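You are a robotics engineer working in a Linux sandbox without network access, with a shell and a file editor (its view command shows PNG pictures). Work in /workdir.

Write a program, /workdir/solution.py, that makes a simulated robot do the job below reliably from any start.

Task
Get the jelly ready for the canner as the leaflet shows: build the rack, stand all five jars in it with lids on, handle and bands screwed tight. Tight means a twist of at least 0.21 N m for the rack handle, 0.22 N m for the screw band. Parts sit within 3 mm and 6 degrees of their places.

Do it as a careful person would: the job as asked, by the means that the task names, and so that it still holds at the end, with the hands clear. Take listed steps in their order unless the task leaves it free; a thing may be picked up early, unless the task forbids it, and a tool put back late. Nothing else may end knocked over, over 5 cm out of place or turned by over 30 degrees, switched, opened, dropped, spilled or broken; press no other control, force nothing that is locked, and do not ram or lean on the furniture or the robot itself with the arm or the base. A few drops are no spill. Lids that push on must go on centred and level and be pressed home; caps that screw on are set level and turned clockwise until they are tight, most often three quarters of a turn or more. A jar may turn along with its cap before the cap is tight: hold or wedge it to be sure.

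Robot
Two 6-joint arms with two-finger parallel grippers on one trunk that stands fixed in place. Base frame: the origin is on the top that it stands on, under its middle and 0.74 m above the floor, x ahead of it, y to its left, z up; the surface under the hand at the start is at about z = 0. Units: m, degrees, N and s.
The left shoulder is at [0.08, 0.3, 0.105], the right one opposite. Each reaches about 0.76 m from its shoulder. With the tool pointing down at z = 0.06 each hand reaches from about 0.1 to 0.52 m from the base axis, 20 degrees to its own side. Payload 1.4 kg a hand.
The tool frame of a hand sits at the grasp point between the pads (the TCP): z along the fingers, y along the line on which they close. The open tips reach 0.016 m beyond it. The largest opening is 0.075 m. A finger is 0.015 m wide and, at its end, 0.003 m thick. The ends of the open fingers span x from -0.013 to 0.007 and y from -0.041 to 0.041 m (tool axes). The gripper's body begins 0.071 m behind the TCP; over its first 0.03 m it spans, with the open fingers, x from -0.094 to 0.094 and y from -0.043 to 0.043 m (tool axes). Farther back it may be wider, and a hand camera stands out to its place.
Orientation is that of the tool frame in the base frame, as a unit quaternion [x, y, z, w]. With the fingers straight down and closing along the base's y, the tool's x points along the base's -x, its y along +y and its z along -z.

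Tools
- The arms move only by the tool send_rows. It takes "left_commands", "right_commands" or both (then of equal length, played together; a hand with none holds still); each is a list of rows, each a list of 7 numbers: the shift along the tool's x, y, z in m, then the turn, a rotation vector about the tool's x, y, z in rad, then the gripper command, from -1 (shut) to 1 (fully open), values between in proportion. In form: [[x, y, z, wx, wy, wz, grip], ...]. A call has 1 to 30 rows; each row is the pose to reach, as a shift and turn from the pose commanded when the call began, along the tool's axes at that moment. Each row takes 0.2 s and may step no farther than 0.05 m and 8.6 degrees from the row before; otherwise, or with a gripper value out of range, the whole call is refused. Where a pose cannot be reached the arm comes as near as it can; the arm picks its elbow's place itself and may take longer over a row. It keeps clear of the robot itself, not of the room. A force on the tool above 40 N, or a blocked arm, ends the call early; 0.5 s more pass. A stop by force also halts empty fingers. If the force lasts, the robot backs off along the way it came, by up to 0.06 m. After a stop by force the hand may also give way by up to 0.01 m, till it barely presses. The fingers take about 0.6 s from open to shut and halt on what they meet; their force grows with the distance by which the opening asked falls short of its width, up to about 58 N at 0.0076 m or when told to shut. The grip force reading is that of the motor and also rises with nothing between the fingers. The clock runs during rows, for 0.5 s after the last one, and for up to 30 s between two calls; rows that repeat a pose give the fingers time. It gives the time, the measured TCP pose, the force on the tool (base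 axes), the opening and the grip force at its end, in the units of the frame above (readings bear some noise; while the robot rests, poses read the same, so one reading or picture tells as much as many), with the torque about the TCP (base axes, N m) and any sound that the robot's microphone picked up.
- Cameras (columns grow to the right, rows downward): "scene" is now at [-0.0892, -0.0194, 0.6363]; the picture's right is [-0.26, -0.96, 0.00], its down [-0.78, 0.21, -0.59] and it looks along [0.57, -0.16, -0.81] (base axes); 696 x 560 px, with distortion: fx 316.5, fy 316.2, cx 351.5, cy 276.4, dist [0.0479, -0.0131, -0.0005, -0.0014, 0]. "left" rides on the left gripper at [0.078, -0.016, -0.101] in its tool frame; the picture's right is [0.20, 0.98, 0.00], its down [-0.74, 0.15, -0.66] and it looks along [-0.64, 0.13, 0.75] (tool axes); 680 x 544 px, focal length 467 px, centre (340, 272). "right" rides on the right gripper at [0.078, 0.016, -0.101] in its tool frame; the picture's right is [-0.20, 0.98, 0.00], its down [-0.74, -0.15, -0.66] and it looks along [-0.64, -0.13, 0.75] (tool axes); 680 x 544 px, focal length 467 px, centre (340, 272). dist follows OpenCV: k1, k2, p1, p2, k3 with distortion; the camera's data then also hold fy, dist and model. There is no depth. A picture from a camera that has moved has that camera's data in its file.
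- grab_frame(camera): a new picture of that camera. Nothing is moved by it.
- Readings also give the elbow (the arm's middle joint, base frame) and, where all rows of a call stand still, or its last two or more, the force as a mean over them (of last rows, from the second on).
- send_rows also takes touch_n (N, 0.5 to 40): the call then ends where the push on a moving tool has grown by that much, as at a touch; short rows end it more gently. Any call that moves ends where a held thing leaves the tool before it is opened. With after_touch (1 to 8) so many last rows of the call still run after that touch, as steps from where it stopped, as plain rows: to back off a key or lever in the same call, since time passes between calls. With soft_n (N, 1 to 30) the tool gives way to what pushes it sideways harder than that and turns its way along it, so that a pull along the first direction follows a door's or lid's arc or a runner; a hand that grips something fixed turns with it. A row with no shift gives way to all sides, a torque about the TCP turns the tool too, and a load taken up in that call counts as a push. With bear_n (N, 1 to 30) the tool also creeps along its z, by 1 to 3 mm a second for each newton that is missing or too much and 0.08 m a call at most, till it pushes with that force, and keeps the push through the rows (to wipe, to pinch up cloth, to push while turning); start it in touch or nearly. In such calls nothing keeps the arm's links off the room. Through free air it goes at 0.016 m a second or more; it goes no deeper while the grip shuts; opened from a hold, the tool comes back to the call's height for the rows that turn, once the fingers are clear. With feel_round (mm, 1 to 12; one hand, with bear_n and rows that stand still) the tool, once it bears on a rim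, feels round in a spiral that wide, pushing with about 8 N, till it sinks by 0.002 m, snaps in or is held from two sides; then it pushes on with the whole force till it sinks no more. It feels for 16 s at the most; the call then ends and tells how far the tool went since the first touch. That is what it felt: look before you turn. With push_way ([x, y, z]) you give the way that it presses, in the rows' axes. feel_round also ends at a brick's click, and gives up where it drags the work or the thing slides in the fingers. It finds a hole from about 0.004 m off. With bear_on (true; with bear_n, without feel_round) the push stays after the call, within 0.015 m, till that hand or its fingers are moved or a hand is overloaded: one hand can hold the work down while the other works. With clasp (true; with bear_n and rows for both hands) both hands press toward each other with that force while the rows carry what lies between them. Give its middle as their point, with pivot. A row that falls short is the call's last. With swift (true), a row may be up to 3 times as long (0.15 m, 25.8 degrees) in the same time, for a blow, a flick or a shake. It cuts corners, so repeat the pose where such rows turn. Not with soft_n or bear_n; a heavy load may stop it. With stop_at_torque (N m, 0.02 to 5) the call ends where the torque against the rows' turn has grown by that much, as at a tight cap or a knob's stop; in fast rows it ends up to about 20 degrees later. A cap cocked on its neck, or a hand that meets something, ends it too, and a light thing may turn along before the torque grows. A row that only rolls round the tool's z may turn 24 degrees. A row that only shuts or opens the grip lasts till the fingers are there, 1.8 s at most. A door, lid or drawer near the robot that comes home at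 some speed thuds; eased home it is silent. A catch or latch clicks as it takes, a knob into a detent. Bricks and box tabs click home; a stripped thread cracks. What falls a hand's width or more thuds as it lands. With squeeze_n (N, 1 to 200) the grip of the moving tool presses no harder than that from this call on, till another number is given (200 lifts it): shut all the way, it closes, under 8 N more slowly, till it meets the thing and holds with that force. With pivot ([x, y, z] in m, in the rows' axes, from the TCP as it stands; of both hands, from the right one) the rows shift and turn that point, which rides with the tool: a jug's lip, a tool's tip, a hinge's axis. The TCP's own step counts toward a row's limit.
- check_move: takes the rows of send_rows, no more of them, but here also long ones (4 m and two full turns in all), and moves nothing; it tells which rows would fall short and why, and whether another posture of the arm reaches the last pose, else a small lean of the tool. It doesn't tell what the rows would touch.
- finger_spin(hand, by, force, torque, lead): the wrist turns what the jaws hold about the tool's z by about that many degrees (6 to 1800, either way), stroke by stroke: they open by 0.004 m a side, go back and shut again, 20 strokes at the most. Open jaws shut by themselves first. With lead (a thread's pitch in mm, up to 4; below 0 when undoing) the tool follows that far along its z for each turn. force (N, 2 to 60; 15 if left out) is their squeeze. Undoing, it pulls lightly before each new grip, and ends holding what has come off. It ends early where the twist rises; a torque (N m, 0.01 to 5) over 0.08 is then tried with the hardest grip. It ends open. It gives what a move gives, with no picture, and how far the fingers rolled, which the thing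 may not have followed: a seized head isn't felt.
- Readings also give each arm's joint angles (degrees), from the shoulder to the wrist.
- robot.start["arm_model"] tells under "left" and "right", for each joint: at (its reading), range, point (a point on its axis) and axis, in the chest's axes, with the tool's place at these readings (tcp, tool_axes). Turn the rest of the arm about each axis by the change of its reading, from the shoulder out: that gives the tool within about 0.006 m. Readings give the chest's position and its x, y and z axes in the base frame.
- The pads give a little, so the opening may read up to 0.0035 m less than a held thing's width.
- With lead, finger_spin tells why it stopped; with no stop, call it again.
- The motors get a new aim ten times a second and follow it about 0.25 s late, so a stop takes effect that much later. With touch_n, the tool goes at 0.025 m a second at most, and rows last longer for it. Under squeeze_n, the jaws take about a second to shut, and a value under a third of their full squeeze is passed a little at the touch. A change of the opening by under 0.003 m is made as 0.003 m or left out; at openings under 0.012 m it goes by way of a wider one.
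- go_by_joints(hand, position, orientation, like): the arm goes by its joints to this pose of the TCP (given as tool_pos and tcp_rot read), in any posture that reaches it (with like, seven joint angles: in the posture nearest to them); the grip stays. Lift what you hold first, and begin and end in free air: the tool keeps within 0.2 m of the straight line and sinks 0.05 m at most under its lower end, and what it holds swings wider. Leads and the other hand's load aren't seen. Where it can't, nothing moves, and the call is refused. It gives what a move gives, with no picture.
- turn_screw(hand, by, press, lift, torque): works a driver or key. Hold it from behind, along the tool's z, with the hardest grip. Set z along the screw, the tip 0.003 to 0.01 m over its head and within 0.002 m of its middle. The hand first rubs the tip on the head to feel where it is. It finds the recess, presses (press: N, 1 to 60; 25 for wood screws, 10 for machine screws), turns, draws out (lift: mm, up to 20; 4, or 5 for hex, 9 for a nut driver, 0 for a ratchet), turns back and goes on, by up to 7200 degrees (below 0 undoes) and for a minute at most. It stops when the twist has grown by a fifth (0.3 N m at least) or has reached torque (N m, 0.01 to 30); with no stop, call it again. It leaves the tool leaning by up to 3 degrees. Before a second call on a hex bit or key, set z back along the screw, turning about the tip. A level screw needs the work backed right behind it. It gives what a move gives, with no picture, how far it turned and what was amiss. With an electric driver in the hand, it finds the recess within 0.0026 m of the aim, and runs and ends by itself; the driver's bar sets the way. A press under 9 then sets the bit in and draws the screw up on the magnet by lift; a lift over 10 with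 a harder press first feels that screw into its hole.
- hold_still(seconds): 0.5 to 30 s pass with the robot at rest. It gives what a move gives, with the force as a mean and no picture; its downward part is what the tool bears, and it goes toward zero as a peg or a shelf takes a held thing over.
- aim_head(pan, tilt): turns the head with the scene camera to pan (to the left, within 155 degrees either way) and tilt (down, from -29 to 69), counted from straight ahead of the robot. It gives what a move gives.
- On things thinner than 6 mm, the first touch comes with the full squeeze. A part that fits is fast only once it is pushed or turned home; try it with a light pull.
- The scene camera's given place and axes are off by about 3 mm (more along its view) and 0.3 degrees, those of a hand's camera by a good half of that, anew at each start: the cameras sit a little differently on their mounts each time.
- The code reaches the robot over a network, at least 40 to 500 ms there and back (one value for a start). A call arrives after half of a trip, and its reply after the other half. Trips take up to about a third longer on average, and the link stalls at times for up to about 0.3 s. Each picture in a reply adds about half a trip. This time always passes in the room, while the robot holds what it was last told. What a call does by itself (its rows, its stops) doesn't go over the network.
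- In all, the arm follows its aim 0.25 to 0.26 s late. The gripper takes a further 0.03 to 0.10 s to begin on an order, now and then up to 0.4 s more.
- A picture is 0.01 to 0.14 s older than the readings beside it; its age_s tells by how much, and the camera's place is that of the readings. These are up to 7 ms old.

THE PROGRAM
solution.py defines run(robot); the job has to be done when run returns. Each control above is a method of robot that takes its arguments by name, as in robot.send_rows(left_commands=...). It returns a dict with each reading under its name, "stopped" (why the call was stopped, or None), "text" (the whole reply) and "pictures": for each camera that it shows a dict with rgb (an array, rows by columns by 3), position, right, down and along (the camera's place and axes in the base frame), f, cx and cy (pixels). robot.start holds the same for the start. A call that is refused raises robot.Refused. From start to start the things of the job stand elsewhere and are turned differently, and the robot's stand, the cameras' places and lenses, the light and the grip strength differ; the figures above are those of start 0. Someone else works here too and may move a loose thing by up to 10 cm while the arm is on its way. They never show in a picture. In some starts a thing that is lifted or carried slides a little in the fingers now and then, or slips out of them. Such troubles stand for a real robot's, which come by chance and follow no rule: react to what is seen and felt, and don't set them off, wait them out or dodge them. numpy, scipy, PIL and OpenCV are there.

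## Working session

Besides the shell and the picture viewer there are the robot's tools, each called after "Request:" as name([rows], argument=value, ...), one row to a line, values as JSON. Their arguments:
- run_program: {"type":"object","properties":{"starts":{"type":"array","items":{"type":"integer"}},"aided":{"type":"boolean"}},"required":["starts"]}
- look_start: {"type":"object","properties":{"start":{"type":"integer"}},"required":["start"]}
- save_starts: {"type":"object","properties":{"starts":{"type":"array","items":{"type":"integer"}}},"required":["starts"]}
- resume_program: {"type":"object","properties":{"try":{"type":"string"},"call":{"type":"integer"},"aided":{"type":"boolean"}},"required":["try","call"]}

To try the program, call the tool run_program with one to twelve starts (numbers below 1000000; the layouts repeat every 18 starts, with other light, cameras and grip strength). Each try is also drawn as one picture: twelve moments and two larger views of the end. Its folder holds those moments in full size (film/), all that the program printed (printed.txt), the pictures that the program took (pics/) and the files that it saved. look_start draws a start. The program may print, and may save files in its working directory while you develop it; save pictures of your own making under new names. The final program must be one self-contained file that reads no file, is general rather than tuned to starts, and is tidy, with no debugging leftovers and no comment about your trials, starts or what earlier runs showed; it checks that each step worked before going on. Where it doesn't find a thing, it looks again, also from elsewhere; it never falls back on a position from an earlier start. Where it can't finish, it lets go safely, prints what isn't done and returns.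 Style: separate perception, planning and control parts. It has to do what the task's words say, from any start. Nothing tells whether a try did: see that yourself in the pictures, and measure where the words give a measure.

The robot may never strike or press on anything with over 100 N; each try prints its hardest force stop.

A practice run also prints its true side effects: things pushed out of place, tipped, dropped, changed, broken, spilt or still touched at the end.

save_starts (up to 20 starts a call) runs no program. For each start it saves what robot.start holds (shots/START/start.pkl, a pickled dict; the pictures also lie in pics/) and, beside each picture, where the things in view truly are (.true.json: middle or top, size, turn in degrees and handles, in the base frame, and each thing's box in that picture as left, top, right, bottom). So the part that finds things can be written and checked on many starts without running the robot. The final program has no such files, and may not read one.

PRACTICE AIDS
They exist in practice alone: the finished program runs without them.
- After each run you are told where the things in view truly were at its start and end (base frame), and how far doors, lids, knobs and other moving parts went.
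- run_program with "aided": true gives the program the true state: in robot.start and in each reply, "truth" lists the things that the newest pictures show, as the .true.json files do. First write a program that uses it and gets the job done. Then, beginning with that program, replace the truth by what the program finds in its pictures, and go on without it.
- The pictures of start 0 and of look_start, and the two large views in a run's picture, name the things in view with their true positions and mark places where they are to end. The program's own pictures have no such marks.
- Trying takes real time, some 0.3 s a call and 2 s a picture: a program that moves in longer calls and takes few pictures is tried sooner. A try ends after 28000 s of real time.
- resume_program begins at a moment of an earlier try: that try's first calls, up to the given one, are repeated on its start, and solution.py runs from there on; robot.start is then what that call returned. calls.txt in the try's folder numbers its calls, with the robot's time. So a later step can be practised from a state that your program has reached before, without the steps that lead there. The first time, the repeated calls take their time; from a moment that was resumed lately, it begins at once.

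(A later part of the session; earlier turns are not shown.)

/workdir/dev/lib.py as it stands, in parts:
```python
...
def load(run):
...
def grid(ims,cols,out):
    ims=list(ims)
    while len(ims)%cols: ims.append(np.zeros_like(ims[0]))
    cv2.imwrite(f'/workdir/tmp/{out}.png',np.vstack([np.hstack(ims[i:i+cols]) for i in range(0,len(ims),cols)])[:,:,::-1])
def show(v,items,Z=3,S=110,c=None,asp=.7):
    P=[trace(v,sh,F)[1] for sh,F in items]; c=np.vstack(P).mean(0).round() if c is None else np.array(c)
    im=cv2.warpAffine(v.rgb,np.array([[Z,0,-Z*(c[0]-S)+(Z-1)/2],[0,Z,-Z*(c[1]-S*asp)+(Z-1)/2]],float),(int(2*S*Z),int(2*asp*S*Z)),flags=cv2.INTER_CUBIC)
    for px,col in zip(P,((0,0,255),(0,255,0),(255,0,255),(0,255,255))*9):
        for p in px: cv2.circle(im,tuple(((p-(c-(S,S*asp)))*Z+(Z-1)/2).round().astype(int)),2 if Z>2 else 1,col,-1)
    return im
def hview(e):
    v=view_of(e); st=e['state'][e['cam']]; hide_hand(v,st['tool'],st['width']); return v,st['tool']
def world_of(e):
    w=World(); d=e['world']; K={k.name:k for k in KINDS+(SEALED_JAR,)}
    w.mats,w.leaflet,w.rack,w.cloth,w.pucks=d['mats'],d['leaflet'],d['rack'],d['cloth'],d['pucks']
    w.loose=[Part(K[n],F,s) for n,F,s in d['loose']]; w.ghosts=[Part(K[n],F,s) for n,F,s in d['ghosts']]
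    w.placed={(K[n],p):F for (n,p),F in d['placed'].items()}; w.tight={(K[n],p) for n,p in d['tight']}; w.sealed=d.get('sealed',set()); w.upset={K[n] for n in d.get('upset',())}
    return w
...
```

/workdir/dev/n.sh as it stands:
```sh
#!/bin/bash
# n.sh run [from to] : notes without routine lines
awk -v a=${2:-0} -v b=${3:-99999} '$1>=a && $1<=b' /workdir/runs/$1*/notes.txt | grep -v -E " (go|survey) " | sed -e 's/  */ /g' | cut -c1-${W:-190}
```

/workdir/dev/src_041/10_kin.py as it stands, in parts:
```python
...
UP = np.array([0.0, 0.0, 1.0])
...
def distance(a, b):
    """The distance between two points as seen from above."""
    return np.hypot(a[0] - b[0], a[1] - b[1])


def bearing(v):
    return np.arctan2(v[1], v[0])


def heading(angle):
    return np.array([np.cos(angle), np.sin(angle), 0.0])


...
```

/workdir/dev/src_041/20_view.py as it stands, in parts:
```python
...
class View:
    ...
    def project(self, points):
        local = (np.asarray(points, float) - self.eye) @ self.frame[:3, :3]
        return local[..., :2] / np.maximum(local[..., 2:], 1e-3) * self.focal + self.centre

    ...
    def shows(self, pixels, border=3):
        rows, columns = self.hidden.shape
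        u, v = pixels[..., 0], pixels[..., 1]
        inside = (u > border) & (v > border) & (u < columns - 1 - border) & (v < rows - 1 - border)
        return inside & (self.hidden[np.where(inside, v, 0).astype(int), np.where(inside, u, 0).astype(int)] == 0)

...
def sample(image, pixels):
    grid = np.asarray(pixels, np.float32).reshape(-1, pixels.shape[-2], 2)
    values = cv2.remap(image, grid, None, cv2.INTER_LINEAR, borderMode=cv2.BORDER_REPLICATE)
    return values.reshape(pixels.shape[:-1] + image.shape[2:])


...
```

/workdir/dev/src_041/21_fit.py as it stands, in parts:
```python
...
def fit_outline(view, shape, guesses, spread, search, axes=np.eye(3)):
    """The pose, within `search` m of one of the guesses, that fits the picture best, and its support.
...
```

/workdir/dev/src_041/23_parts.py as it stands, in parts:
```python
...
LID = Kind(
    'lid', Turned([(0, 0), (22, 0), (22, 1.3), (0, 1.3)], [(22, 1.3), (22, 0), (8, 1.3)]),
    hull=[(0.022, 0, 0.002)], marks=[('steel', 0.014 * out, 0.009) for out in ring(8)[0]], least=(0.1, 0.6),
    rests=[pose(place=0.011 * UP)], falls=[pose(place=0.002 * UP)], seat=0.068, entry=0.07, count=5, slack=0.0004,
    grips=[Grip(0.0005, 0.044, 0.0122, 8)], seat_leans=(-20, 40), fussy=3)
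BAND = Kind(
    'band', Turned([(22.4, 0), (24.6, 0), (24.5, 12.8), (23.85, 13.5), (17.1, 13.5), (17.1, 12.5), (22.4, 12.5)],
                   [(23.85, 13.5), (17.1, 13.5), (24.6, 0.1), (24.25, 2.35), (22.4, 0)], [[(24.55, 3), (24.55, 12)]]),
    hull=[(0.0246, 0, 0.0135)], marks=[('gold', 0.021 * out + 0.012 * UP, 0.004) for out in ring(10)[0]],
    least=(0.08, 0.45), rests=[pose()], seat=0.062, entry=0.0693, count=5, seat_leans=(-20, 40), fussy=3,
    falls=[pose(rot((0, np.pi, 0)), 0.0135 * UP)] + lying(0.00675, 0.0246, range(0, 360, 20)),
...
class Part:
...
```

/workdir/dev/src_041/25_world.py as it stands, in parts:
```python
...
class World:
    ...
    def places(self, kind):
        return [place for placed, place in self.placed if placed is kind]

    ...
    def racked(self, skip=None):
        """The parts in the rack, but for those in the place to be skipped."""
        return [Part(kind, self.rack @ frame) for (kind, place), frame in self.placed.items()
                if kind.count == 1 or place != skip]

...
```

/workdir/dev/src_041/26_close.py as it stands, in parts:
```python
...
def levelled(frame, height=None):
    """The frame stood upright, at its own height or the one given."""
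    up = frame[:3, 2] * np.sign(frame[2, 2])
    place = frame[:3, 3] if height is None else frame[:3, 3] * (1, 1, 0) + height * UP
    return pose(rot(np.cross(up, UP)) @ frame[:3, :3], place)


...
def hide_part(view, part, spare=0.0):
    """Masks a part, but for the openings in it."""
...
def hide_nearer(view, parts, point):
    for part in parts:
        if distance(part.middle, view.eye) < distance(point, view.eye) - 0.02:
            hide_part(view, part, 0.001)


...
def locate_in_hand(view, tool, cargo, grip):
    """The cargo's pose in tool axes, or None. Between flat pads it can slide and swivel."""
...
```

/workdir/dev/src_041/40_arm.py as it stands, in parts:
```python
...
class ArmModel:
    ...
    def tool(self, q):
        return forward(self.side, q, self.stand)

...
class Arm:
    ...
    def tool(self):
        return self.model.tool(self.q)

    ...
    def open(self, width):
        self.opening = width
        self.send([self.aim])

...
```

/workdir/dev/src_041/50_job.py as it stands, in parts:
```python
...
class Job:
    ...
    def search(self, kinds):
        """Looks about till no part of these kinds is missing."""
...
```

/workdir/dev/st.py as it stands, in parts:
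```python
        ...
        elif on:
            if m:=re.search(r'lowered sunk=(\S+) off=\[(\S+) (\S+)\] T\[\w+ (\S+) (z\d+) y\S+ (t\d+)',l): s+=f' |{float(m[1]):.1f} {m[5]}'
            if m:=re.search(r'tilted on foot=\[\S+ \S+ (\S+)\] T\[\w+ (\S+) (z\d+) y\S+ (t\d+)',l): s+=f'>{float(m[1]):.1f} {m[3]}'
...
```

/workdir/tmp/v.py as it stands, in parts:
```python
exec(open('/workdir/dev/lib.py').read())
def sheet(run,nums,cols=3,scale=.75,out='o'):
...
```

```bash
cd /workdir && python3 dev/st.py 041 band | cut -c1-260
```

```text
102 827 p106 r-10 >4 c0.7 |3.0 z0>-6.9 z0 => 0.5 1.5 t0.0 Tz0t0
102 1086 p129 l-0 >3 c0.8 |-1.1 z69>-5.5 z62 => 1.7 1.6 t0.2 Tz62t0
102 1308 p154 r-0 >2 c1.3 |2.0 z63>-5.3 z62 => 1.7 0.9 t0.1 Tz62t0
102 1539 p177 l-10 >1 c1.3 !!the fingers missed the band
102 1583 p180 r10 >1 c1.4 !!no room to put the band down
102 1628 p186 r-10 >0 c1.9 |-3.8 z57>-0.6 z57 h[.57 .36] |-0.8 z57>0.7 z57 h[.59 .48] |-5.6 z57>5.3 z57 h[.49 .33] |-5.2 z57>3.9 z57 h[.60 .46] |3.4 z57>-4.6 z57 => 0.9 1.5 t0.1 Tz57t0
102 1973 p224 l-30 >None c6.0
102 2002 p228 l0 >1 c1.0 |4.5 z62>-6.3 z62 => 0.9 1.2 t0.1 Tz62t0
103 1487 p158 r-0 >2 c0.2 |-0.7 z0>-5.8 z0 => 3.0 1.4 t0.1 Tz0t0
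103 1654 p174 r-0 >2 c0.1 !!the band or its place doesn't show
103 1714 p183 r-10 >2 c0.6 !!the band or its place doesn't show
103 1784 p194 r10 >1 c1.0 !!the band is not where it was
104 1113 p121 r-0 >0 c0.1 h[.54 .38] !!the lid doesn't sit well
104 1228 p136 r-10 >3 c0.7 h[.61 .51] h[.54 .45] => 0.4 1.0 t0.1 TNoneNone
104 1509 p166 r-10 >0 c0.8 h[.58 .38] h[.54 .42] h[.55 .44] => 1.3 1.4 t0.1 TNoneNone
104 1862 p203 r10 >4 c1.0 |0.0 z69>0.7 z69 h[.58 .35] |0.6 z69>-1.1 z69 h[.53 .32] |3.0 z62>-7.2 z62 => 0.4 1.1 t0.1 Tz62t0
104 2150 p232 r-10 >2 c1.8 !!refused: it found no way there; nothing 
104 2174 p234 r0 >2 c2.4 !!refused: it found no way there; nothing 
104 2211 p238 r20 >2 c3.0 |4.6 z61>-8.1 z62 => 2.3 -0.2 t0.3 Tz62t0
104 2527 p269 r-20 >1 c3.3 !!the fingers missed the band
104 2555 p272 r-10 >1 c3.7 |6.7 z57>-6.1 z57 => 2.8 1.8 t0.1 Tz57t0
105 848 p108 l-0 >0 c0.5 |5.1 z62>-6.5 z62 => 0.9 2.1 t0.1 Tz62t0
105 1032 p126 l-0 >0 c0.5 !!the band or its place doesn't show
105 1085 p135 l-10 >0 c0.6 !!the band or its place doesn't show
105 1240 p149 l10 >1 c1.1 |-0.5 z65>-6.1 z62 => 1.9 0.8 t0.1 Tz62t0
105 1445 p171 r10 >4 c1.1 !!the lid doesn't sit well
105 1536 p183 r-0 >0 c0.6 !!the band or its place doesn't show
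105 1609 p194 r-10 >0 c0.7 !!the band or its place doesn't show
105 1669 p203 r-0 >0 c1.8 !!the band or its place doesn't show
105 1731 p214 r-10 >0 c1.9 !!the band or its place doesn't show
106 908 p121 l-0 >1 c0.1 |2.1 z66>-5.7 z60 => 1.8 0.8 t0.1 Tz62t0
106 1155 p145 l-0 >3 c0.5 |3.8 z57>-3.7 z57 => 1.7 1.3 t0.1 Tz57t0
106 1415 p168 l-0 >4 c0.7 |-0.1 z66>-0.5 z69 h[.62 .38] |3.4 z66>-6.2 z62 => 1.5 1.2 t0.1 Tz62t0
106 1680 p195 l10 >0 c1.1 |-1.4 z57>-0.3 z57 h[.73 .33] |1.1 z57>-0.5 z57 h[.63 .39] |2.7 z57>-5.1 z57 => 1.3 -0.0 t0.1 Tz57t0
106 1952 p227 l30 >2 c4.2 |4.6 z57>-6.0 z57 => 1.3 0.7 t0.0 Tz57t0
107 1461 p171 r-0 >1 c0.0 h[.62 .42] h[.68 .43] => 0.8 1.6 t0.1 TNoneNone
107 1754 p207 r-0 >0 c0.2 |1.2 z65>-5.9 z62 => 2.6 1.5 t0.2 Tz62t0
107 1967 p230 r-0 >4 c0.7 |-0.7 z57>-4.1 z57 => 3.0 1.9 t0.1 Tz57t0
107 2318 p266 r-0 >2 c1.9 |4.6 z62>-4.8 z57 => 1.2 1.3 t0.1 Tz57t0
107 2536 p291 r-10 >3 c2.9 |3.3 z61>-5.2 z62 => 1.1 2.2 t0.2 Tz62t0
108 1262 p146 r-0 >4 c0.0 |0.3 z65>0.4 z69 h[.60 .39] |-0.8 z69>1.1 z69 h[.61 .37] |-0.4 z63>-0.0 z69 h[.58 .35] |1.1 z64>-6.2 z62 => 2.4 1.4 t0.1 Tz62t0
108 1582 p176 r-0 >3 c0.5 |3.9 z0>-5.5 z0 => 0.6 0.8 t0.1 Tz0t0
108 1841 p200 r-0 >0 c0.7 |3.2 z0>-4.7 z0 => 1.6 1.1 t0.2 Tz0t0
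108 2094 p224 r-0 >2 c1.3 |3.2 z60>-5.8 z62 => 0.6 1.3 t0.1 Tz62t0
108 2676 p274 r-0 >1 c2.9 |4.4 z62>-3.3 z61 => 2.5 1.2 t0.1 Tz62t0
109 1094 p127 l-0 >0 c0.1 |6.1 z62>-6.2 z62 => 0.8 1.6 t0.1 Tz62t0
109 1333 p150 l-0 >2 c0.5 |0.9 z66>0.8 z69 h[.59 .44] |-0.2 z69>-0.2 z68 h[.63 .42] |2.5 z62>1.4 z69 h[.60 .40] |1.1 z66>1.0 z69 h[.63 .43] |-0.5 z69>0.4 z69 h[.59 .40] |1.9 z64>-5.7 z62 => 1.6 0.7 t0.1 Tz62t0
109 1666 p190 l10 >1 c1.1 |2.9 z57>-5.9 z57 => 0.5 0.8 t0.2 Tz57t0
109 1932 p214 l20 >4 c2.8 |3.4 z57>-7.6 z57 => 2.2 1.7 t0.1 Tz57t0
109 2183 p236 l30 >3 c3.7 |0.0 z57>-2.1 z57 h[.57 .38] |-1.2 z57>1.4 z57 h[.55 .33] |-1.0 z57>-0.7 z57 h[.36 .29] |-0.1 z57>-0.6 z57 h[.34 .25] |-3.6 z57>3.7 z57 h[.34 .36] => None Tz57t0 !!the band doesn't sit well
109 2370 p271 l-0 >3 c4.4 !!the band is not where it was
109 3164 p404 r-60 >None c21.0 !!the band is not where it was
110 1003 p111 r-0 >4 c0.2 |4.3 z0>-5.2 z0 => 1.5 1.3 t0.1 Tz0t0
110 1217 p133 r-0 >2 c0.7 |5.0 z62>-6.4 z62 => 1.9 1.1 t0.0 Tz62t0
110 1592 p170 r-0 >0 c1.0 |1.6 z65>-5.7 z57 => 0.9 1.2 t0.1 Tz62t0
110 1878 p198 r-0 >3 c1.9 |0.9 z65>-7.2 z62 => 1.1 1.1 t0.1 Tz62t0
110 2121 p222 r-10 >1 c2.4 |-3.4 z68>3.1 z68 h[.64 .42] |4.8 z62>-5.5 z62 => 2.4 1.9 t0.1 Tz62t0
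```

```bash
cd /workdir && grep -h " hangs " runs/041*/notes.txt | awk '{print}' > /dev/null; for d in runs/041*; do grep -A1 " hangs " $d/notes.txt | grep -B1 -E "RUN DOWN|SETBACK" | grep hangs | sed "s/^/${d: -3} /" | tr -s ' ' | cut -c1-90; done; W=150 dev/n.sh 041_start103 1560 1660
```

```text
102 976 #569 p120 hangs fits=[0.41 0.55] T[jel +0,+3 z13 y155 t1]
102 1200 #710 p143 hangs fits=[0.39 0.53] T[jel -2,+2 z16 y145 t2]
102 1428 #842 p167 hangs fits=[0.31 0.44] T[jel -6,+2 z17 y-157 t2]
102 1850 #1079 p213 hangs fits=[0.42 0.55] T[jel -1,+2 z16 y-44 t1]
102 2116 #1256 p243 hangs fits=[0.33 0.59] T[jel -0,+3 z17 y-116 t2]
103 1618 #780 p172 hangs fits=[0.43 0.42] T[jel -4,-1 z17 y29 t2]
104 1382 #700 p156 hangs fits=[0.33 0.49] T[jel +1,+2 z16 y142 t2]
104 1704 #874 p188 hangs fits=[0.33 0.51] T[jel +2,+3 z17 y163 t2]
104 2029 #1052 p223 hangs fits=[0.39 0.53] T[jel +0,-0 z15 y28 t2]
104 2390 #1231 p257 hangs fits=[0.30 0.35] T[jel +1,-1 z20 y-82 t3]
104 2701 #1396 p286 hangs fits=[0.28 0.39] T[jel +2,+2 z18 y-131 t3]
105 965 #596 p122 hangs fits=[0.48 0.43] T[jel +2,-3 z17 y174 t2]
105 1342 #770 p162 hangs fits=[0.36 0.49] T[jel +1,-3 z13 y-167 t1]
106 1025 #595 p134 hangs fits=[0.42 0.62] T[jel +1,-4 z17 y75 t2]
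106 1294 #755 p158 hangs fits=[0.32 0.45] T[jel -5,+0 z13 y-127 t0]
106 1555 #903 p184 hangs fits=[0.35 0.48] T[jel -3,-6 z18 y76 t1]
106 1839 #1086 p215 hangs fits=[0.44 0.53] T[jel -3,-3 z17 y6 t2]
106 2068 #1227 p241 hangs fits=[0.39 0.41] T[jel -2,-3 z18 y-175 t3]
107 1599 #890 p192 hangs fits=[0.42 0.54] T[jel +1,-1 z17 y-164 t2]
107 1858 #1045 p220 hangs fits=[0.44 0.55] T[jel -1,-1 z16 y60 t2]
107 2081 #1186 p244 hangs fits=[0.41 0.52] T[jel +0,-2 z18 y95 t2]
107 2433 #1387 p280 hangs fits=[0.42 0.44] T[jel +2,+1 z18 y117 t3]
107 2651 #1520 p304 hangs fits=[0.32 0.49] T[jel +1,-1 z19 y-137 t3]
108 1474 #700 p168 hangs fits=[0.38 0.51] T[jel -0,-0 z17 y118 t2]
108 1712 #822 p190 hangs fits=[0.35 0.44] T[jel +2,-3 z18 y-174 t2]
108 1972 #959 p214 hangs fits=[0.34 0.45] T[jel -0,-1 z18 y18 t3]
108 2233 #1097 p238 hangs fits=[0.25 0.33] T[jel +3,-3 z16 y-140 t3]
108 2827 #1377 p289 hangs fits=[0.29 0.37] T[jel +1,-2 z16 y-156 t3]
109 1219 #646 p141 hangs fits=[0.36 0.44] T[jel +2,-2 z16 y-178 t2]
109 1546 #838 p181 hangs fits=[0.32 0.51] T[jel +0,+2 z17 y123 t2]
109 1799 #983 p204 hangs fits=[0.38 0.50] T[jel +3,+2 z15 y-19 t1]
109 2064 #1139 p227 hangs fits=[0.34 0.41] T[jel +3,-0 z17 y50 t3]
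110 1116 #580 p125 hangs fits=[0.42 0.55] T[jel -4,+1 z14 y-164 t2]
110 1340 #708 p148 hangs fits=[0.34 0.45] T[jel -3,-1 z16 y106 t2]
110 1760 #938 p187 hangs fits=[0.39 0.52] T[jel -3,+0 z13 y157 t1]
110 2002 #1068 p212 hangs fits=[0.35 0.56] T[jel -3,-0 z15 y46 t2]
110 2260 #1213 p238 hangs fits=[0.27 0.35] T[jel -1,-1 z17 y-112 t2]
 1561 #746 p167 racked fit=0.72 moved=(0.2 -0.4 -0.7|0.1 0.0 -0.0)
 1565 #748 p167 shut width=47.60 miss=(-0.2 -0.1 -1.3|-0.3 0.1 0.3) moved=(0.0 0.1 -0.8|0.0 -0.1 0.2)
 1568 #749 p167 stroke deg=75.00 z=63.90 twist=0.11 force=[-3.1 -4.0 4.3] T[ban -151,+86 z0 y-145 t0] T[pla +45,-47 z0 y-100 t0]
 1573 #753 p168 racked fit=0.74 moved=(-0.1 0.9 -0.7|0.1 0.0 0.0)
 1578 #756 p168 shut width=48.90 miss=(0.6 1.9 0.3|0.5 -0.1 0.0) moved=(0.2 -0.8 0.2|-0.1 -0.0 -0.1)
 1581 #757 p168 stroke deg=75.00 z=63.20 twist=0.09 force=[-4.3 -4.1 4.0] T[ban -151,+85 z0 y-145 t0] T[pla +45,-48 z0 y-100 t0]
 1587 #761 p169 racked fit=0.72 moved=(0.8 1.3 -1.0|0.1 -0.0 -0.0)
 1590 #763 p169 shut width=47.80 miss=(-0.7 0.5 -1.2|-0.3 -0.1 0.4) moved=(0.1 -0.2 -1.6|-0.2 0.2 -0.1)
 1594 #764 p169 stroke deg=75.00 z=62.21 twist=0.11 force=[0.8 0.9 6.5] T[ban -151,+84 z0 y-145 t0] T[pla +45,-49 z0 y-100 t0]
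 1599 #768 p170 racked fit=0.72 moved=(-0.1 -0.7 -0.7|0.1 -0.0 -0.0)
 1602 #770 p170 shut width=48.90 miss=(0.0 0.4 -1.2|-0.3 0.1 0.4) moved=(-0.1 0.2 -0.9|-0.1 0.1 -0.0)
 1606 #771 p170 stroke deg=75.00 z=61.52 twist=0.09 force=[-1.4 -0.8 4.6] T[ban -151,+85 z0 y-145 t0] T[pla +45,-48 z0 y-100 t0]
 1611 #775 p171 racked fit=0.71 moved=(0.5 0.5 -0.6|0.1 0.0 0.0)
 1616 #778 p171 shut width=48.40 miss=(-0.9 -1.0 -0.9|-0.1 0.0 -0.1) moved=(0.2 0.1 0.0|0.0 0.0 -0.1)
 1618 #780 p172 in hand band fit=0.72 moved=(-1.3 -0.1 0.6|0.5 -0.4 0.1)
 1618 #780 p172 hangs fits=[0.43 0.42] T[jel -4,-1 z17 y29 t2]
 1618 #780 p172 SETBACK the band hasn't caught its thread run_down:2569 < attempt:2662
 1632 #784 p172 ASTRAY by=[0.8 -3.3 -2.7 0.1 -6.2 1.2]
 1634 #787 p173 in hand band fit=0.72 moved=(-0.8 -0.0 -0.5|-0.6 -0.5 -0.1)
 1643 #789 p173 set down (382,-308,48.1 t9) T[ban -209,+351 z0 y-145 t0]
 1654 #795 p174 HOP band right grip0 lean-0 from (249,-340,8.0 t0) to 2 (298,-64,62.0 t0) cost 0.1 q[-12 -3 41 -38 0 -2]
```

```bash
cd /workdir && cat > tmp/h2.py <<'EOF'
exec(open('/workdir/dev/lib.py').read())
import re
rows=[]; ims=[]
for d in sorted(glob.glob('/workdir/runs/041*')):
    L=[l for l in open(d+'/notes.txt') if ' hangs ' in l]
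    if not L: continue
    log,P=load(d.split('/')[-1])
    for l in L:
        n=int(re.search(r' p(\d+) ',l)[1]); z=re.search(r'T\[jel \S+ z(\d+)',l); z=int(z[1]) if z else -1; f=re.search(r'\[(\S+) (\S+)\]',l)
        e=P[n]; w=world_of(e); v,tool=hview(e); st=e['state'][e['cam']]; cargo=Part(BAND,st['cargo'][1])
        held=locate_in_hand(v,tool,cargo,BAND.grips[0]); band=tool@held; hide_part(v,Part(BAND,band))
        place=min(w.places(LID),key=lambda p:distance((w.rack@w.placed[LID,p])[:3,3],band[:3,3]))
        hide_nearer(v,w.racked(place),band[:3,3])
        lid=band[:3,3]*(1,1,0)+0.069*UP; b=bearing(v.eye-lid)
        pts=np.array([lid+r*heading(b+a) for r in (.010,.013,.016,.019) for a in np.linspace(-.7,.7,7)])
        px=v.project(pts); ok=v.shows(px); c=sample(v.rgb.astype(np.float32),px)[ok]; ratio=np.median(c[:,0]/(c[:,1]+1)) if ok.sum() else np.nan
        A=fit_outline(v,LID.shape,[levelled(w.rack@w.placed[LID,place])],(.002,.002,.001,.03,.03,.001),.005)[1]
        rows.append((z>9,ratio,ok.sum(),A,float(f[1]),float(f[2]),band[2,3]*1e3,d[-3:],n))
        if len(rows)%6==0 or abs(float(f[1])-float(f[2]))<.055:
            im=show(v,[(BAND.shape,band)],2,75,v.project(lid).round(),1); 
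            for p in px[ok]: cv2.circle(im,tuple(((p-(v.project(lid).round()-(75,75)))*2).astype(int)),1,(0,255,0),-1)
            cv2.putText(im,f'{d[-3:]} {n} z{z}',(3,16),0,.55,(255,255,0),2); ims.append(im)
for r in sorted(rows,key=lambda r:(r[0],r[1])): print('%d ratio %.2f n%d lidfit %.2f  old %.2f %.2f z%.0f %s %d'%r)
grid(ims[:18],6,'o')
EOF
python3 tmp/h2.py | pr -2 -t -w 130
```

```text
0 ratio nan n0 lidfit 0.88  old 0.57 0.36 z84 102 191		 1 ratio nan n0 lidfit 0.21  old 0.42 0.55 z70 102 213
0 ratio nan n0 lidfit 0.72  old 0.59 0.48 z85 102 194		 1 ratio 0.99 n5 lidfit 0.13  old 0.42 0.62 z72 106 134
0 ratio 1.06 n4 lidfit 0.73  old 0.49 0.33 z89 102 198		 1 ratio 1.00 n2 lidfit 0.16  old 0.36 0.49 z66 105 162
0 ratio nan n0 lidfit 0.79  old 0.60 0.46 z86 102 201		 1 ratio 1.01 n5 lidfit 0.23  old 0.43 0.42 z72 103 172
0 ratio nan n0 lidfit 0.72  old 0.54 0.38 z82 104 127		 1 ratio 1.02 n4 lidfit 0.25  old 0.48 0.43 z72 105 122
0 ratio 1.09 n5 lidfit 0.75  old 0.54 0.45 z88 104 145		 1 ratio 1.03 n7 lidfit 0.28  old 0.33 0.59 z71 102 243
0 ratio 1.15 n3 lidfit 0.73  old 0.61 0.51 z87 104 142		 1 ratio nan n0 lidfit 0.26  old 0.33 0.49 z70 104 156
0 ratio nan n0 lidfit 0.78  old 0.58 0.38 z86 104 171		 1 ratio 1.04 n6 lidfit 0.20  old 0.33 0.51 z72 104 188
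0 ratio nan n0 lidfit 0.72  old 0.54 0.42 z83 104 174		 1 ratio nan n0 lidfit 0.25  old 0.39 0.53 z71 104 223
0 ratio nan n0 lidfit 0.75  old 0.55 0.44 z85 104 177		 1 ratio nan n0 lidfit 0.23  old 0.30 0.35 z75 104 257
0 ratio 0.96 n7 lidfit 0.85  old 0.68 0.43 z86 107 181		 1 ratio nan n0 lidfit 0.00  old 0.28 0.39 z71 104 286
0 ratio 1.04 n13 lidfit 0.69  old 0.53 0.32 z86 104 212		 1 ratio nan n0 lidfit 0.00  old 0.32 0.45 z65 106 158
0 ratio 1.05 n10 lidfit 0.73  old 0.58 0.35 z84 104 209		 1 ratio nan n0 lidfit 0.17  old 0.35 0.48 z71 106 184
0 ratio nan n0 lidfit 0.82  old 0.62 0.38 z83 106 173		 1 ratio nan n0 lidfit 0.19  old 0.44 0.53 z71 106 215
0 ratio 0.98 n2 lidfit 0.87  old 0.62 0.42 z83 107 176		 1 ratio nan n0 lidfit 0.00  old 0.39 0.41 z71 106 241
0 ratio nan n0 lidfit 0.80  old 0.60 0.39 z81 108 151		 1 ratio nan n0 lidfit 0.24  old 0.42 0.54 z72 107 192
0 ratio 0.99 n4 lidfit 0.83  old 0.60 0.40 z87 109 164		 1 ratio nan n0 lidfit 0.29  old 0.44 0.55 z71 107 220
0 ratio 1.05 n3 lidfit 0.79  old 0.61 0.37 z84 108 154		 1 ratio nan n0 lidfit 0.28  old 0.41 0.52 z73 107 244
0 ratio nan n0 lidfit 0.75  old 0.58 0.35 z83 108 157		 1 ratio 1.00 n4 lidfit 0.29  old 0.42 0.44 z72 107 280
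0 ratio 1.00 n3 lidfit 0.80  old 0.63 0.43 z87 109 167		 1 ratio 1.19 n12 lidfit 0.21  old 0.32 0.49 z74 107 304
0 ratio 1.02 n2 lidfit 0.79  old 0.59 0.44 z85 109 158		 1 ratio nan n0 lidfit 0.21  old 0.38 0.51 z71 108 168
0 ratio 1.06 n3 lidfit 0.79  old 0.59 0.40 z85 109 170		 1 ratio nan n0 lidfit 0.19  old 0.35 0.44 z71 108 190
0 ratio 1.06 n4 lidfit 0.84  old 0.73 0.33 z82 106 201		 1 ratio nan n0 lidfit 0.12  old 0.34 0.45 z72 108 214
0 ratio 1.07 n3 lidfit 0.80  old 0.63 0.42 z84 109 161		 1 ratio nan n0 lidfit 0.00  old 0.25 0.33 z71 108 238
0 ratio 1.08 n28 lidfit 0.46  old 0.34 0.25 z87 109 256		 1 ratio nan n0 lidfit 0.00  old 0.29 0.37 z70 108 289
0 ratio 1.08 n8 lidfit 0.82  old 0.63 0.39 z83 106 204		 1 ratio nan n0 lidfit 0.23  old 0.36 0.44 z70 109 141
0 ratio 1.11 n28 lidfit 0.47  old 0.34 0.36 z86 109 262		 1 ratio nan n0 lidfit 0.23  old 0.32 0.51 z72 109 181
0 ratio 1.13 n28 lidfit 0.64  old 0.55 0.33 z87 109 246		 1 ratio nan n0 lidfit 0.23  old 0.38 0.50 z68 109 204
0 ratio 1.21 n28 lidfit 0.37  old 0.36 0.29 z85 109 249		 1 ratio nan n0 lidfit 0.00  old 0.34 0.41 z71 109 227
0 ratio 1.24 n28 lidfit 0.49  old 0.57 0.38 z83 109 243		 1 ratio nan n0 lidfit 0.20  old 0.42 0.55 z68 110 125
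0 ratio nan n0 lidfit 0.87  old 0.64 0.42 z87 110 227		 1 ratio nan n0 lidfit 0.24  old 0.34 0.45 z70 110 148
1 ratio nan n0 lidfit 0.26  old 0.41 0.55 z66 102 120		 1 ratio nan n0 lidfit 0.00  old 0.39 0.52 z65 110 187
1 ratio nan n0 lidfit 0.19  old 0.39 0.53 z70 102 143		 1 ratio nan n0 lidfit 0.24  old 0.35 0.56 z70 110 212
1 ratio nan n0 lidfit 0.14  old 0.31 0.44 z71 102 167		 1 ratio nan n0 lidfit 0.00  old 0.27 0.35 z71 110 238
```

View /workdir/tmp/o.png

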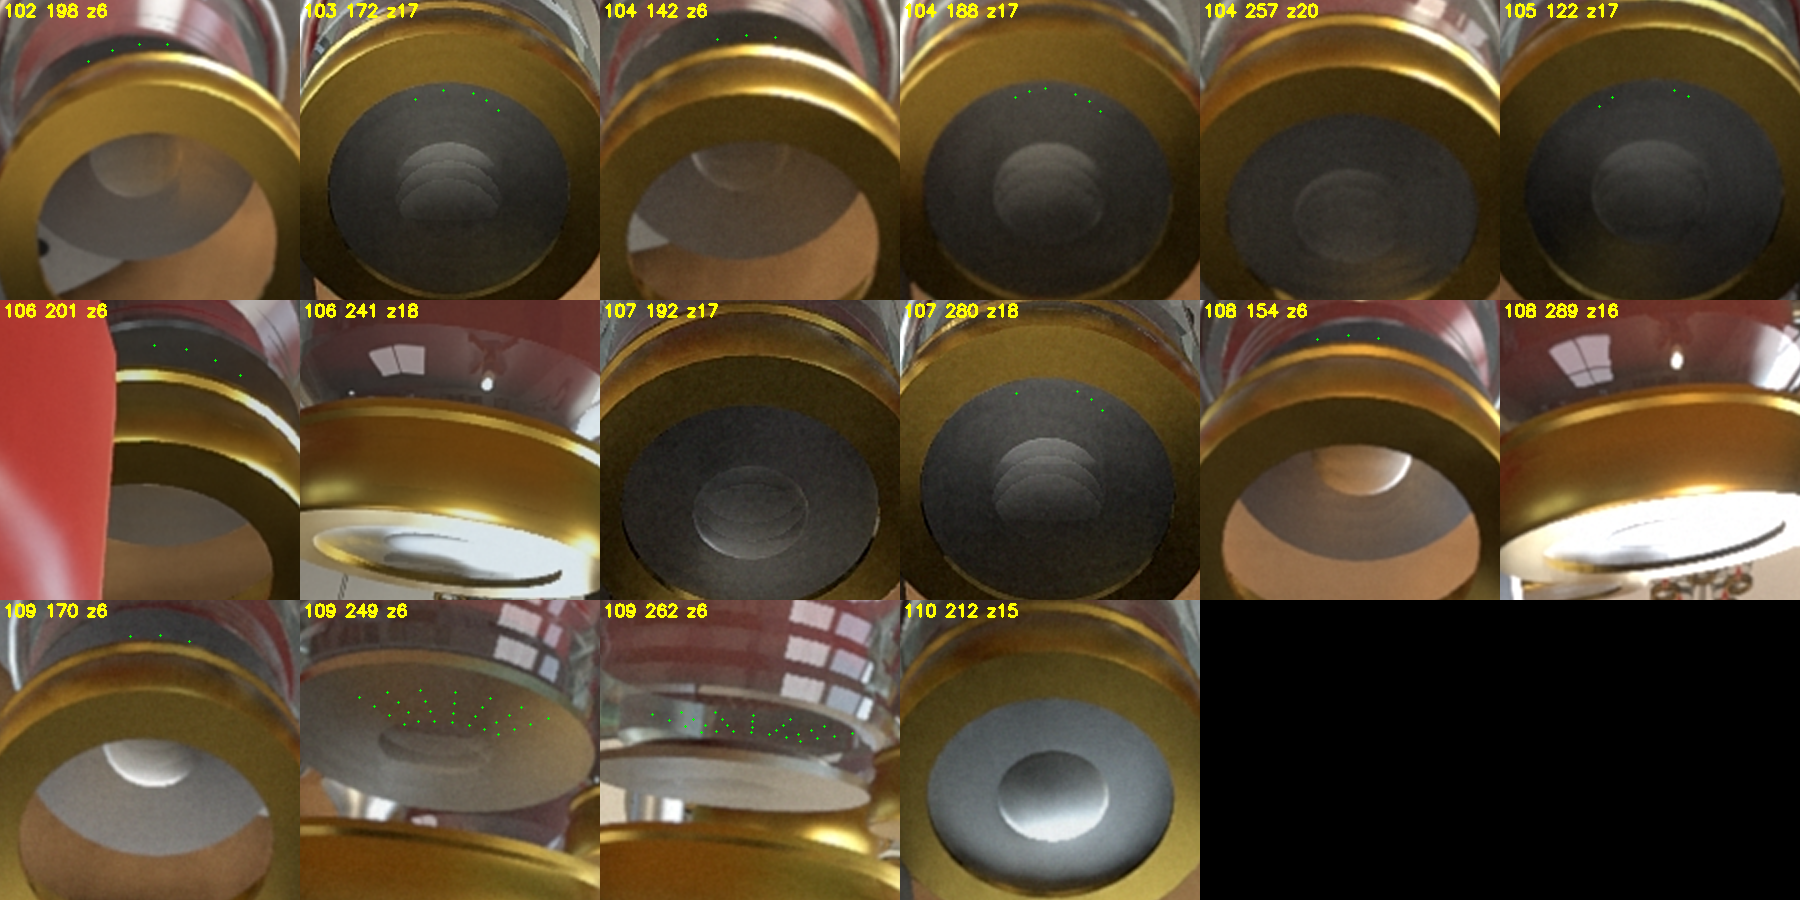

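```bash
cd /workdir && W=135 dev/n.sh 041_start109 2183 2385 | grep -v -E "trim|racked|aim" | cut -d' ' -f1,3-
```

```text
 #1204 p235 rack fit=0.42 moved=(-0.4 1.8 -0.7|0.0 0.3 0.5)
 #1204 p235 SEATED sealed jar place=4 off=(0.2 0.3 1.0|-0.0 -0.2 0.0) T[jel +1,-2 z6 y59 t0] T[pla +65,+19 z0 y180 t0]
 #1205 p236 HOP band left grip0 lean30 from (237,-218,8.0 t0) to 3 (333,247,62.0 t0) cost 3.7 q[-71 46 -25 -51 -1 -1]
 #1207 p237 locate band fit=0.74 (239,-223,10.7 t1) moved=(2.2 -5.4 2.7|-0.8 0.1 0.0) T[ban +1,+1 z8 y106 t0]
 #1209 p238 locate band fit=0.78 (240,-222,11.2 t1) moved=(0.6 1.3 0.5|-0.5 0.4 0.0) T[ban +0,+0 z8 y106 t0]
 #1212 p238 shut width=49.00 miss=(-1.6 -0.6 2.1|-0.2 -0.1 -0.2) moved=(0.7 0.3 -0.1|0.0 0.0 0.1)
 #1216 p239 in hand band fit=0.74 moved=(0.4 -0.3 0.6|0.1 0.1 -0.1)
 #1216 p239 lid fit=0.65 moved=(0.2 -0.1 -0.1|0.1 0.0 -0.0) T[lid +2,+0 z66 y17 t0] T[jel +2,+1 z6 y58 t0]
 #1218 p240 in hand band fit=0.74 moved=(0.0 -0.0 0.0|0.0 -0.0 -0.0)
 #1218 p240 lid fit=0.72 moved=(0.2 -0.2 -0.1|-0.0 -0.1 0.0) T[lid +1,+1 z66 y17 t0] T[jel +1,+2 z6 y58 t0]
 #1220 p241 in hand band fit=0.72 moved=(0.1 -0.1 -0.2|0.0 0.1 -0.0)
 #1220 p241 lid fit=0.73 moved=(0.1 -0.1 -0.0|-0.1 -0.1 -0.0) T[lid +1,+1 z66 y17 t0] T[jel +1,+2 z6 y58 t0]
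 #1220 p241 beneath off=(-0.2 -0.3 0.5|0.0 -0.1 -0.0)
 #1225 p241 lowered sunk=0.03 off=[2.4 -1.7] T[ban +80,-1 z57 y99 t0]
 #1228 p242 in hand band fit=0.42 moved=(2.4 0.1 -0.9|0.1 6.7 -0.1)
 #1228 p242 in hand band fit=0.72 moved=(1.7 0.2 -1.3|-0.6 10.6 0.4)
 #1228 p242 tilted on foot=[2.9 -0.9 -2.1] T[ban -25,-74 z57 y-144 t0]
 #1230 p243 in hand band fit=0.73 moved=(0.1 -0.2 -0.0|0.2 0.1 -0.2)
 #1230 p243 hangs fits=[0.57 0.38] T[jel +3,+1 z6 y58 t0]
 #1232 p244 in hand band fit=0.79 moved=(-0.1 0.2 0.2|-0.1 0.1 0.1)
 #1232 p244 lid fit=0.69 moved=(0.3 -0.3 -0.2|0.1 -0.1 -0.0) T[lid +0,+1 z66 y17 t0] T[jel +1,+0 z6 y58 t0]
 #1232 p244 beneath off=(0.8 0.7 0.1|0.3 0.1 -0.0)
 #1242 p244 lowered sunk=-1.20 off=[1.09 -1.18] T[ban +77,-0 z57 y99 t0]
 #1244 p245 in hand band fit=0.74 moved=(0.1 -0.1 -0.2|0.1 0.0 -0.1)
 #1244 p245 tilted on foot=[0.83 -0.78 1.38] T[ban +77,-0 z57 y99 t0]
 #1246 p246 in hand band fit=0.78 moved=(0.0 0.0 -0.1|-0.0 -0.0 0.0)
 #1246 p246 hangs fits=[0.55 0.33] T[jel +1,+0 z6 y58 t0]
 #1248 p247 in hand band fit=0.84 moved=(-0.1 0.1 0.1|-0.0 -0.0 0.0)
 #1248 p247 lid fit=0.67 moved=(0.1 -0.0 -0.0|0.1 -0.1 -0.0) T[lid +1,+1 z66 y18 t0] T[jel +1,+1 z6 y58 t0]
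 #1248 p247 beneath off=(0.4 0.2 0.0|0.2 0.1 -0.0)
 #1256 p247 lowered sunk=-1.02 off=[3.1 -2.4] T[ban +79,-1 z57 y99 t0]
 #1259 p248 in hand band fit=0.56 moved=(1.0 0.1 -3.1|0.0 6.7 -0.0)
 #1259 p248 in hand band fit=0.56 moved=(0.8 0.1 0.1|0.4 10.9 -0.4)
 #1259 p248 tilted on foot=[4.6 -2.8 -0.7] T[ban +79,-1 z57 y99 t0]
 #1261 p249 in hand band fit=0.66 moved=(-1.7 0.1 1.1|0.1 -3.2 -0.1)
 #1261 p249 hangs fits=[0.36 0.29] T[jel +1,+1 z6 y59 t0]
 #1263 p250 in hand band fit=0.58 moved=(0.7 -0.1 -1.3|-0.1 0.8 0.1)
 #1263 p250 in hand band fit=0.61 moved=(1.4 -0.0 -2.3|-0.1 1.1 0.1)
 #1263 p250 lid fit=0.43 moved=(0.0 -0.0 -0.1|0.1 0.3 0.0) T[lid +1,+0 z65 y17 t4] T[jel -1,+1 z6 y59 t0]
 #1265 p251 in hand band fit=0.63 moved=(0.1 -0.1 -0.0|0.0 0.2 -0.1)
 #1267 p252 in hand band fit=0.60 moved=(0.6 -0.1 -1.0|0.0 0.3 -0.0)
 #1267 p252 in hand band fit=0.60 moved=(1.2 -0.0 -1.8|0.1 0.5 -0.1)
 #1269 p253 in hand band fit=0.58 moved=(0.1 -0.1 -0.1|0.0 -0.1 -0.0)
 #1269 p253 in hand band fit=0.57 moved=(0.1 -0.1 -0.2|0.1 -0.1 -0.1)
 #1271 p254 in hand band fit=0.59 moved=(0.0 -0.0 -0.1|-0.0 0.0 0.0)
 #1271 p254 in hand band fit=0.59 moved=(0.1 -0.0 -0.1|0.0 0.0 -0.0)
 #1271 p254 lid fit=0.45 moved=(0.7 -0.6 1.2|-0.8 -1.1 -0.0) T[lid +1,+2 z65 y17 t4] T[jel -1,+3 z6 y59 t0]
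 #1271 p254 beneath off=(0.8 0.7 2.7|1.6 -1.1 0.0)
 #1275 p254 lowered sunk=-0.10 off=[2.8 -1.9] T[ban +77,+1 z57 y99 t0]
 #1278 p255 in hand band fit=0.60 moved=(-0.1 -0.1 0.2|-0.1 1.7 0.2)
 #1278 p255 tilted on foot=[7.4 -6.6 -0.6] T[ban +77,+1 z57 y99 t0]
 #1280 p256 in hand band fit=0.56 moved=(-0.4 0.1 0.6|-0.2 -0.0 0.3)
 #1280 p256 in hand band fit=0.58 moved=(-0.9 0.0 1.5|-0.1 -0.2 0.2)
 #1280 p256 hangs fits=[0.34 0.25] T[jel -1,+3 z6 y58 t0]
 #1282 p257 in hand band fit=0.52 moved=(0.0 -0.1 -0.2|0.2 0.2 -0.2)
 #1282 p257 in hand band fit=0.59 moved=(-0.5 -0.1 0.9|0.2 -0.6 -0.2)
 #1282 p257 lid fit=0.56 moved=(0.6 0.6 -0.2|0.5 0.0 0.0) T[lid +5,-3 z68 y16 t0] T[jel -3,+4 z6 y58 t0]
 #1284 p258 in hand band fit=0.60 moved=(-0.2 -0.2 0.1|0.2 -0.2 -0.2)
 #1284 p258 lid fit=0.36 moved=(-1.0 0.6 -0.9|-0.1 -0.1 0.0) T[lid +11,-4 z68 y16 t0] T[jel +0,+4 z6 y58 t0]
 #1286 p259 in hand band fit=0.58 moved=(0.1 -0.0 -0.1|-0.0 0.1 0.0)
 #1286 p259 in hand band fit=0.57 moved=(0.1 -0.1 0.0|0.0 0.1 -0.0)
 #1286 p259 lid fit=0.48 moved=(-0.2 -0.1 0.0|-0.3 -0.0 0.0) T[lid +10,-6 z68 y16 t0] T[jel +1,+1 z6 y58 t0]
 #1288 p260 in hand band fit=0.59 moved=(0.0 0.1 -0.0|-0.1 0.0 0.1)
 #1288 p260 in hand band fit=0.57 moved=(-0.2 0.0 0.1|-0.1 0.5 0.1)
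 #1288 p260 lid fit=0.45 moved=(-0.2 -0.2 -0.0|-0.1 0.3 0.0) T[lid +11,-7 z68 y16 t0] T[jel +2,+0 z6 y58 t0]
 #1292 p260 lowered sunk=-3.62 off=[5.8 -3.8] T[ban +80,-1 z57 y99 t0]
 #1294 p261 in hand band fit=0.71 moved=(-0.0 0.1 -0.4|0.4 -5.2 -0.5)
 #1294 p261 tilted on foot=[6.7 -4.1 3.7] T[ban -24,-74 z57 y-144 t0]
 #1296 p262 in hand band fit=0.69 moved=(0.7 0.0 -1.0|-0.0 0.3 0.0)
 #1296 p262 hangs fits=[0.34 0.36] T[jel +2,+0 z6 y58 t0]
 #1315 p270 SEATED band place=3 off=None T[ban -25,-74 z57 y-144 t0] T[jel +2,+0 z6 y58 t0]
 #1315 p270 SETBACK the band doesn't sit well check_seat:2520 < install:2498 < attempt:2662
 #1318 p271 HOP band left grip0 lean-0 from (336,244,62.0 t0) to 3 (336,244,62.0 t0) cost 4.4 q[ -3 2 23 -25 0 -92]
 #1320 p272 locate band fit=0.42 (343,246,63.4 t0) moved=(6.6 2.2 1.4|-0.1 -0.1 0.0) T[ban +72,-3 z57 y99 t0]
 #1320 p272 SETBACK the band is not where it was take:2114 < install:2492 < attempt:2662
```

```bash
cd /workdir && for d in runs/041*; do grep -B4 -E "SETBACK (the fingers missed|refused|no room|the .* arm finds|the spacer lies)" $d/notes.txt | grep -v " go " | sed "s/^/${d: -3} /" | tr -s ' ' | cut -c1-165; done
```

```text
100 917 #496 p109 locate lid fit=0.54 (381,-137,67.2 t1) moved=(-1.3 -2.6 0.1|0.4 0.1 0.0) T[lid -1,+3 z63 y-93 t9]
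100 919 #498 p110 locate lid fit=0.56 (382,-135,66.9 t0) moved=(1.7 1.5 -0.3|0.4 0.3 0.0) T[lid -2,+1 z63 y-93 t9]
100 927 #500 p110 shut width=46.50 miss=(-0.7 -0.4 -0.3|0.1 0.2 -0.2) moved=(0.6 -2.7 -0.6|-0.8 -0.1 0.0)
100 927 #500 p110 SETBACK the fingers missed the lid close_on:2097 < seize:2103 < take:2126 < install:2492 < attempt:2662
101 92 #44 p18 survey j(398,211) j(397,123) j(506,116) j(502,25) j(471,213) b(249,138) b(117,34) b(242,-355) b(243,-549) b(155,-483) h_(418,-622) d(402,-474) l(321,1
101 92 #45 p19 HOP spacer right grip0 lean-45 from (485,-290,10.6 t90) to None (325,-358,8.0 t0) cost 7.1 q[-14 38 -7 -27 -45 -96]
101 114 #47 p20 locate spacer fit=0.84 (469,-303,0.4 t1) moved=(-15.4 -12.3 -10.2|-87.5 15.3 0.2) T[spa +2,-1 z0 y-176 t0]
101 114 #47 p20 SETBACK the spacer lies otherwise than it seemed to take:2117 < install:2492 < attempt:2662
102 1563 #919 p178 ASTRAY by=[-1.6 3.4 -5.2 -0.7 -0.3 2.6]
102 1565 #922 p179 locate band fit=0.72 (157,277,8.4 t15) moved=(0.6 0.0 0.1|-0.3 0.8 -1.1) T[ban -2,+1 z-2 y-61 t15]
102 1573 #925 p179 shut width=0.00 miss=(24.5 6.9 18.9|1.8 -3.3 -4.2) moved=(-0.7 1.1 -0.6|0.0 0.1 0.3)
102 1573 #925 p179 SETBACK the fingers missed the band close_on:2097 < seize:2103 < take:2126 < install:2492 < attempt:2662
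102 --
102 1589 #932 p181 locate band fit=0.54 (182,-380,9.0 t2) moved=(-4.4 7.0 1.0|-1.7 0.4 0.0) T[ban +65,+365 z57 y-158 t0]
102 1591 #934 p182 locate band fit=0.85 (183,-381,8.8 t0) moved=(0.8 -0.3 -0.3|-0.2 -0.1 0.0) T[ban +64,+366 z57 y-158 t0]
102 1595 #936 p182 shut width=48.00 miss=(-1.1 -0.3 -0.0|0.1 0.3 0.1) moved=(0.8 0.1 -0.3|0.3 -0.4 -0.0)
102 1597 #937 p182 SETBACK no room to put the band down facing:2166 < put_in:2293 < install:2497 < attempt:2662
103 86 #39 p15 calibrated errors=[1.11 0.16 0.37 1.27 0.29 0.15 0.04 1.04 0.49 0.08 0.54 0.12 0.50 0.44] moved=[-1.26 1.80] T[pla -2,+1 z0 y-90 t0]
103 86 #40 p16 HOP spacer right grip0 lean-38 from (507,-38,10.2 t90) to None (220,-226,0.0 t0) cost 8.6 q[ 16 43 -11 -50 -50 -80]
103 104 #44 p17 locate spacer fit=0.63 (496,-63,0.8 t0) moved=(-11.0 -25.5 -9.3|-88.5 -15.2 -0.2) T[spa -3,+13 z0 y115 t0]
103 104 #44 p17 SETBACK the spacer lies otherwise than it seemed to take:2117 < install:2492 < attempt:2662
103 --
103 929 #457 p96 HOP jar left grip0 lean20 from (527,264,8.0 t0) to None (220,-16,0.0 t0) cost 3.4 q[ -5 35 -19 -36 -2 -4]
103 949 #461 p97 locate jar fit=0.69 (514,266,6.0 t18) moved=(-12.2 1.5 -2.0|-0.1 18.2 0.1) T[jel -1,-1 z-2 y-10 t18]
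103 949 #461 p97 SETBACK the left arm finds no free way go:2065 < take:2124 < install:2492 < attempt:2662
103 --
103 968 #467 p99 locate jar fit=0.70 (514,267,6.4 t18) moved=(-0.2 0.7 0.4|0.1 0.1 -0.5) T[jel -1,-1 z-2 y-10 t18]
103 971 #469 p100 locate jar fit=0.72 (514,266,6.5 t18) moved=(0.3 -0.6 0.1|-0.0 -0.0 0.0) T[jel -1,-1 z-2 y-10 t18]
103 976 #472 p100 shut width=47.60 miss=(-0.6 -0.6 -1.7|0.1 0.4 -0.1) moved=(4.3 0.9 1.4|0.4 -1.0 -0.1)
103 976 #472 p100 SETBACK the fingers missed the jar close_on:2097 < seize:2103 < take:2126 < install:2492 < attempt:2662
104 743 #375 p75 HOP jar left grip0 lean20 from (531,257,0.0 t0) to None (130,-15,0.0 t0) cost 3.6 q[ -5 37 -20 -37 -2 -5]
104 761 #378 p76 locate jar fit=0.72 (518,253,5.9 t15) moved=(-13.0 -4.5 5.9|-0.0 14.8 0.2) T[jel +1,+0 z-1 y93 t15]
104 761 #378 p76 SETBACK the left arm finds no free way go:2065 < take:2124 < install:2492 < attempt:2662
104 --
104 2158 #1121 p233 locate band fit=0.66 (85,140,0.0 t0) moved=(2.6 -1.0 0.0|0.3 0.1 -0.0) T[ban +2,+3 z0 y47 t0]
104 2160 #1122 p233 ASTRAY by=[-0.1 0.7 -4.3 3.5 -0.1 0.0]
104 2160 #1122 p233 SETBACK refused: it found no way there; nothing moved call:1840 < reset_aim:1904 < go:2071 < take:2124 < install:2492 < attempt:2662
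104 --
104 2186 #1129 p235 locate band fit=0.61 (86,141,-0.5 t0) moved=(1.3 0.4 -0.5|0.3 -0.2 0.0) T[ban +1,+2 z0 y47 t0]
104 2188 #1130 p235 ASTRAY by=[0.4 -0.2 -3.1 2.6 -0.3 0.3]
104 2188 #1130 p235 SETBACK refused: it found no way there; nothing moved call:1840 < reset_aim:1904 < go:2071 < take:2124 < install:2492 < attempt:2662
104 --
104 2534 #1305 p270 locate band fit=0.61 (169,-306,2.3 t0) moved=(1.3 0.2 2.3|-0.3 0.1 -0.0) T[ban +179,+125 z57 y-98 t0]
104 2536 #1307 p271 locate band fit=0.67 (169,-305,2.5 t0) moved=(-0.4 0.7 0.2|-0.2 -0.0 -0.0) T[ban +179,+124 z57 y-98 t0]
104 2544 #1310 p271 shut width=0.00 miss=(10.7 -0.8 14.5|0.4 -0.7 -0.2) moved=(-0.3 0.1 0.1|0.0 0.1 0.1)
104 2544 #1310 p271 SETBACK the fingers missed the band close_on:2097 < seize:2103 < take:2126 < install:2492 < attempt:2662
107 2119 #1203 p246 ASTRAY by=[3.0 1.3 -2.1 1.3 -0.3 -0.2]
107 2121 #1206 p247 carried fit=0.68 moved=(1.4 -1.7 -3.7|-0.1 0.4 0.4)
107 2122 #1208 p248 carried fit=0.68 moved=(-0.2 -0.2 0.4|0.0 -0.1 -0.1)
107 2126 #1211 p248 shut width=0.00 miss=(-22.6 72.2 41.2|-0.4 -0.5 3.9) moved=(-0.4 -0.1 0.5|-0.1 -0.1 -0.1)
107 2126 #1211 p248 SETBACK the fingers missed the sealed jar close_on:2097 < hold_glass:2616 < tighten_band:2591 < attempt:2662
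108 2282 #1116 p241 carried fit=0.67 moved=(1.0 -0.0 -3.8|-0.1 0.3 0.4)
108 2284 #1118 p242 carried fit=0.68 moved=(-0.7 -0.4 0.4|-0.1 0.0 0.1)
108 2292 #1121 p242 shut width=0.00 miss=(-15.1 23.9 16.4|-0.6 -0.6 -0.1) moved=(0.9 -0.0 0.1|-0.2 -0.0 0.2)
108 2292 #1121 p242 SETBACK the fingers missed the sealed jar close_on:2097 < hold_glass:2616 < tighten_band:2591 < attempt:2662
110 97 #45 p18 survey j(482,79) j(407,168) j(408,257) j(483,168) j(484,258) b(204,173) b(154,87) b(267,-415) b(204,-344) b(183,-491) h(481,-529) d(393,-414) l(254,25
110 97 #46 p19 HOP spacer right grip0 lean-38 from (420,-283,17.9 t90) to None (190,-171,0.0 t0) cost 6.2 q[-18 12 33 -60 -50 -71]
110 110 #48 p20 locate spacer fit=0.56 (394,-294,9.0 t0) moved=(-26.1 -10.9 -8.8|-77.8 44.7 -0.1) T[spa +0,+5 z8 y89 t0]
110 110 #48 p20 SETBACK the spacer lies otherwise than it seemed to take:2117 < install:2492 < attempt:2662
110 --
110 1377 #725 p151 carried fit=0.44 moved=(-0.3 -2.8 -6.9|-0.2 -0.1 0.1)
110 1379 #727 p152 carried fit=0.68 moved=(-1.1 2.1 1.7|0.1 0.5 0.4)
110 1382 #730 p152 shut width=0.00 miss=(-32.5 66.1 38.0|-1.0 0.5 0.6) moved=(-0.4 0.1 2.1|-0.4 -0.2 -0.2)
110 1382 #730 p152 SETBACK the fingers missed the sealed jar close_on:2097 < hold_glass:2616 < tighten_band:2591 < attempt:2662
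```

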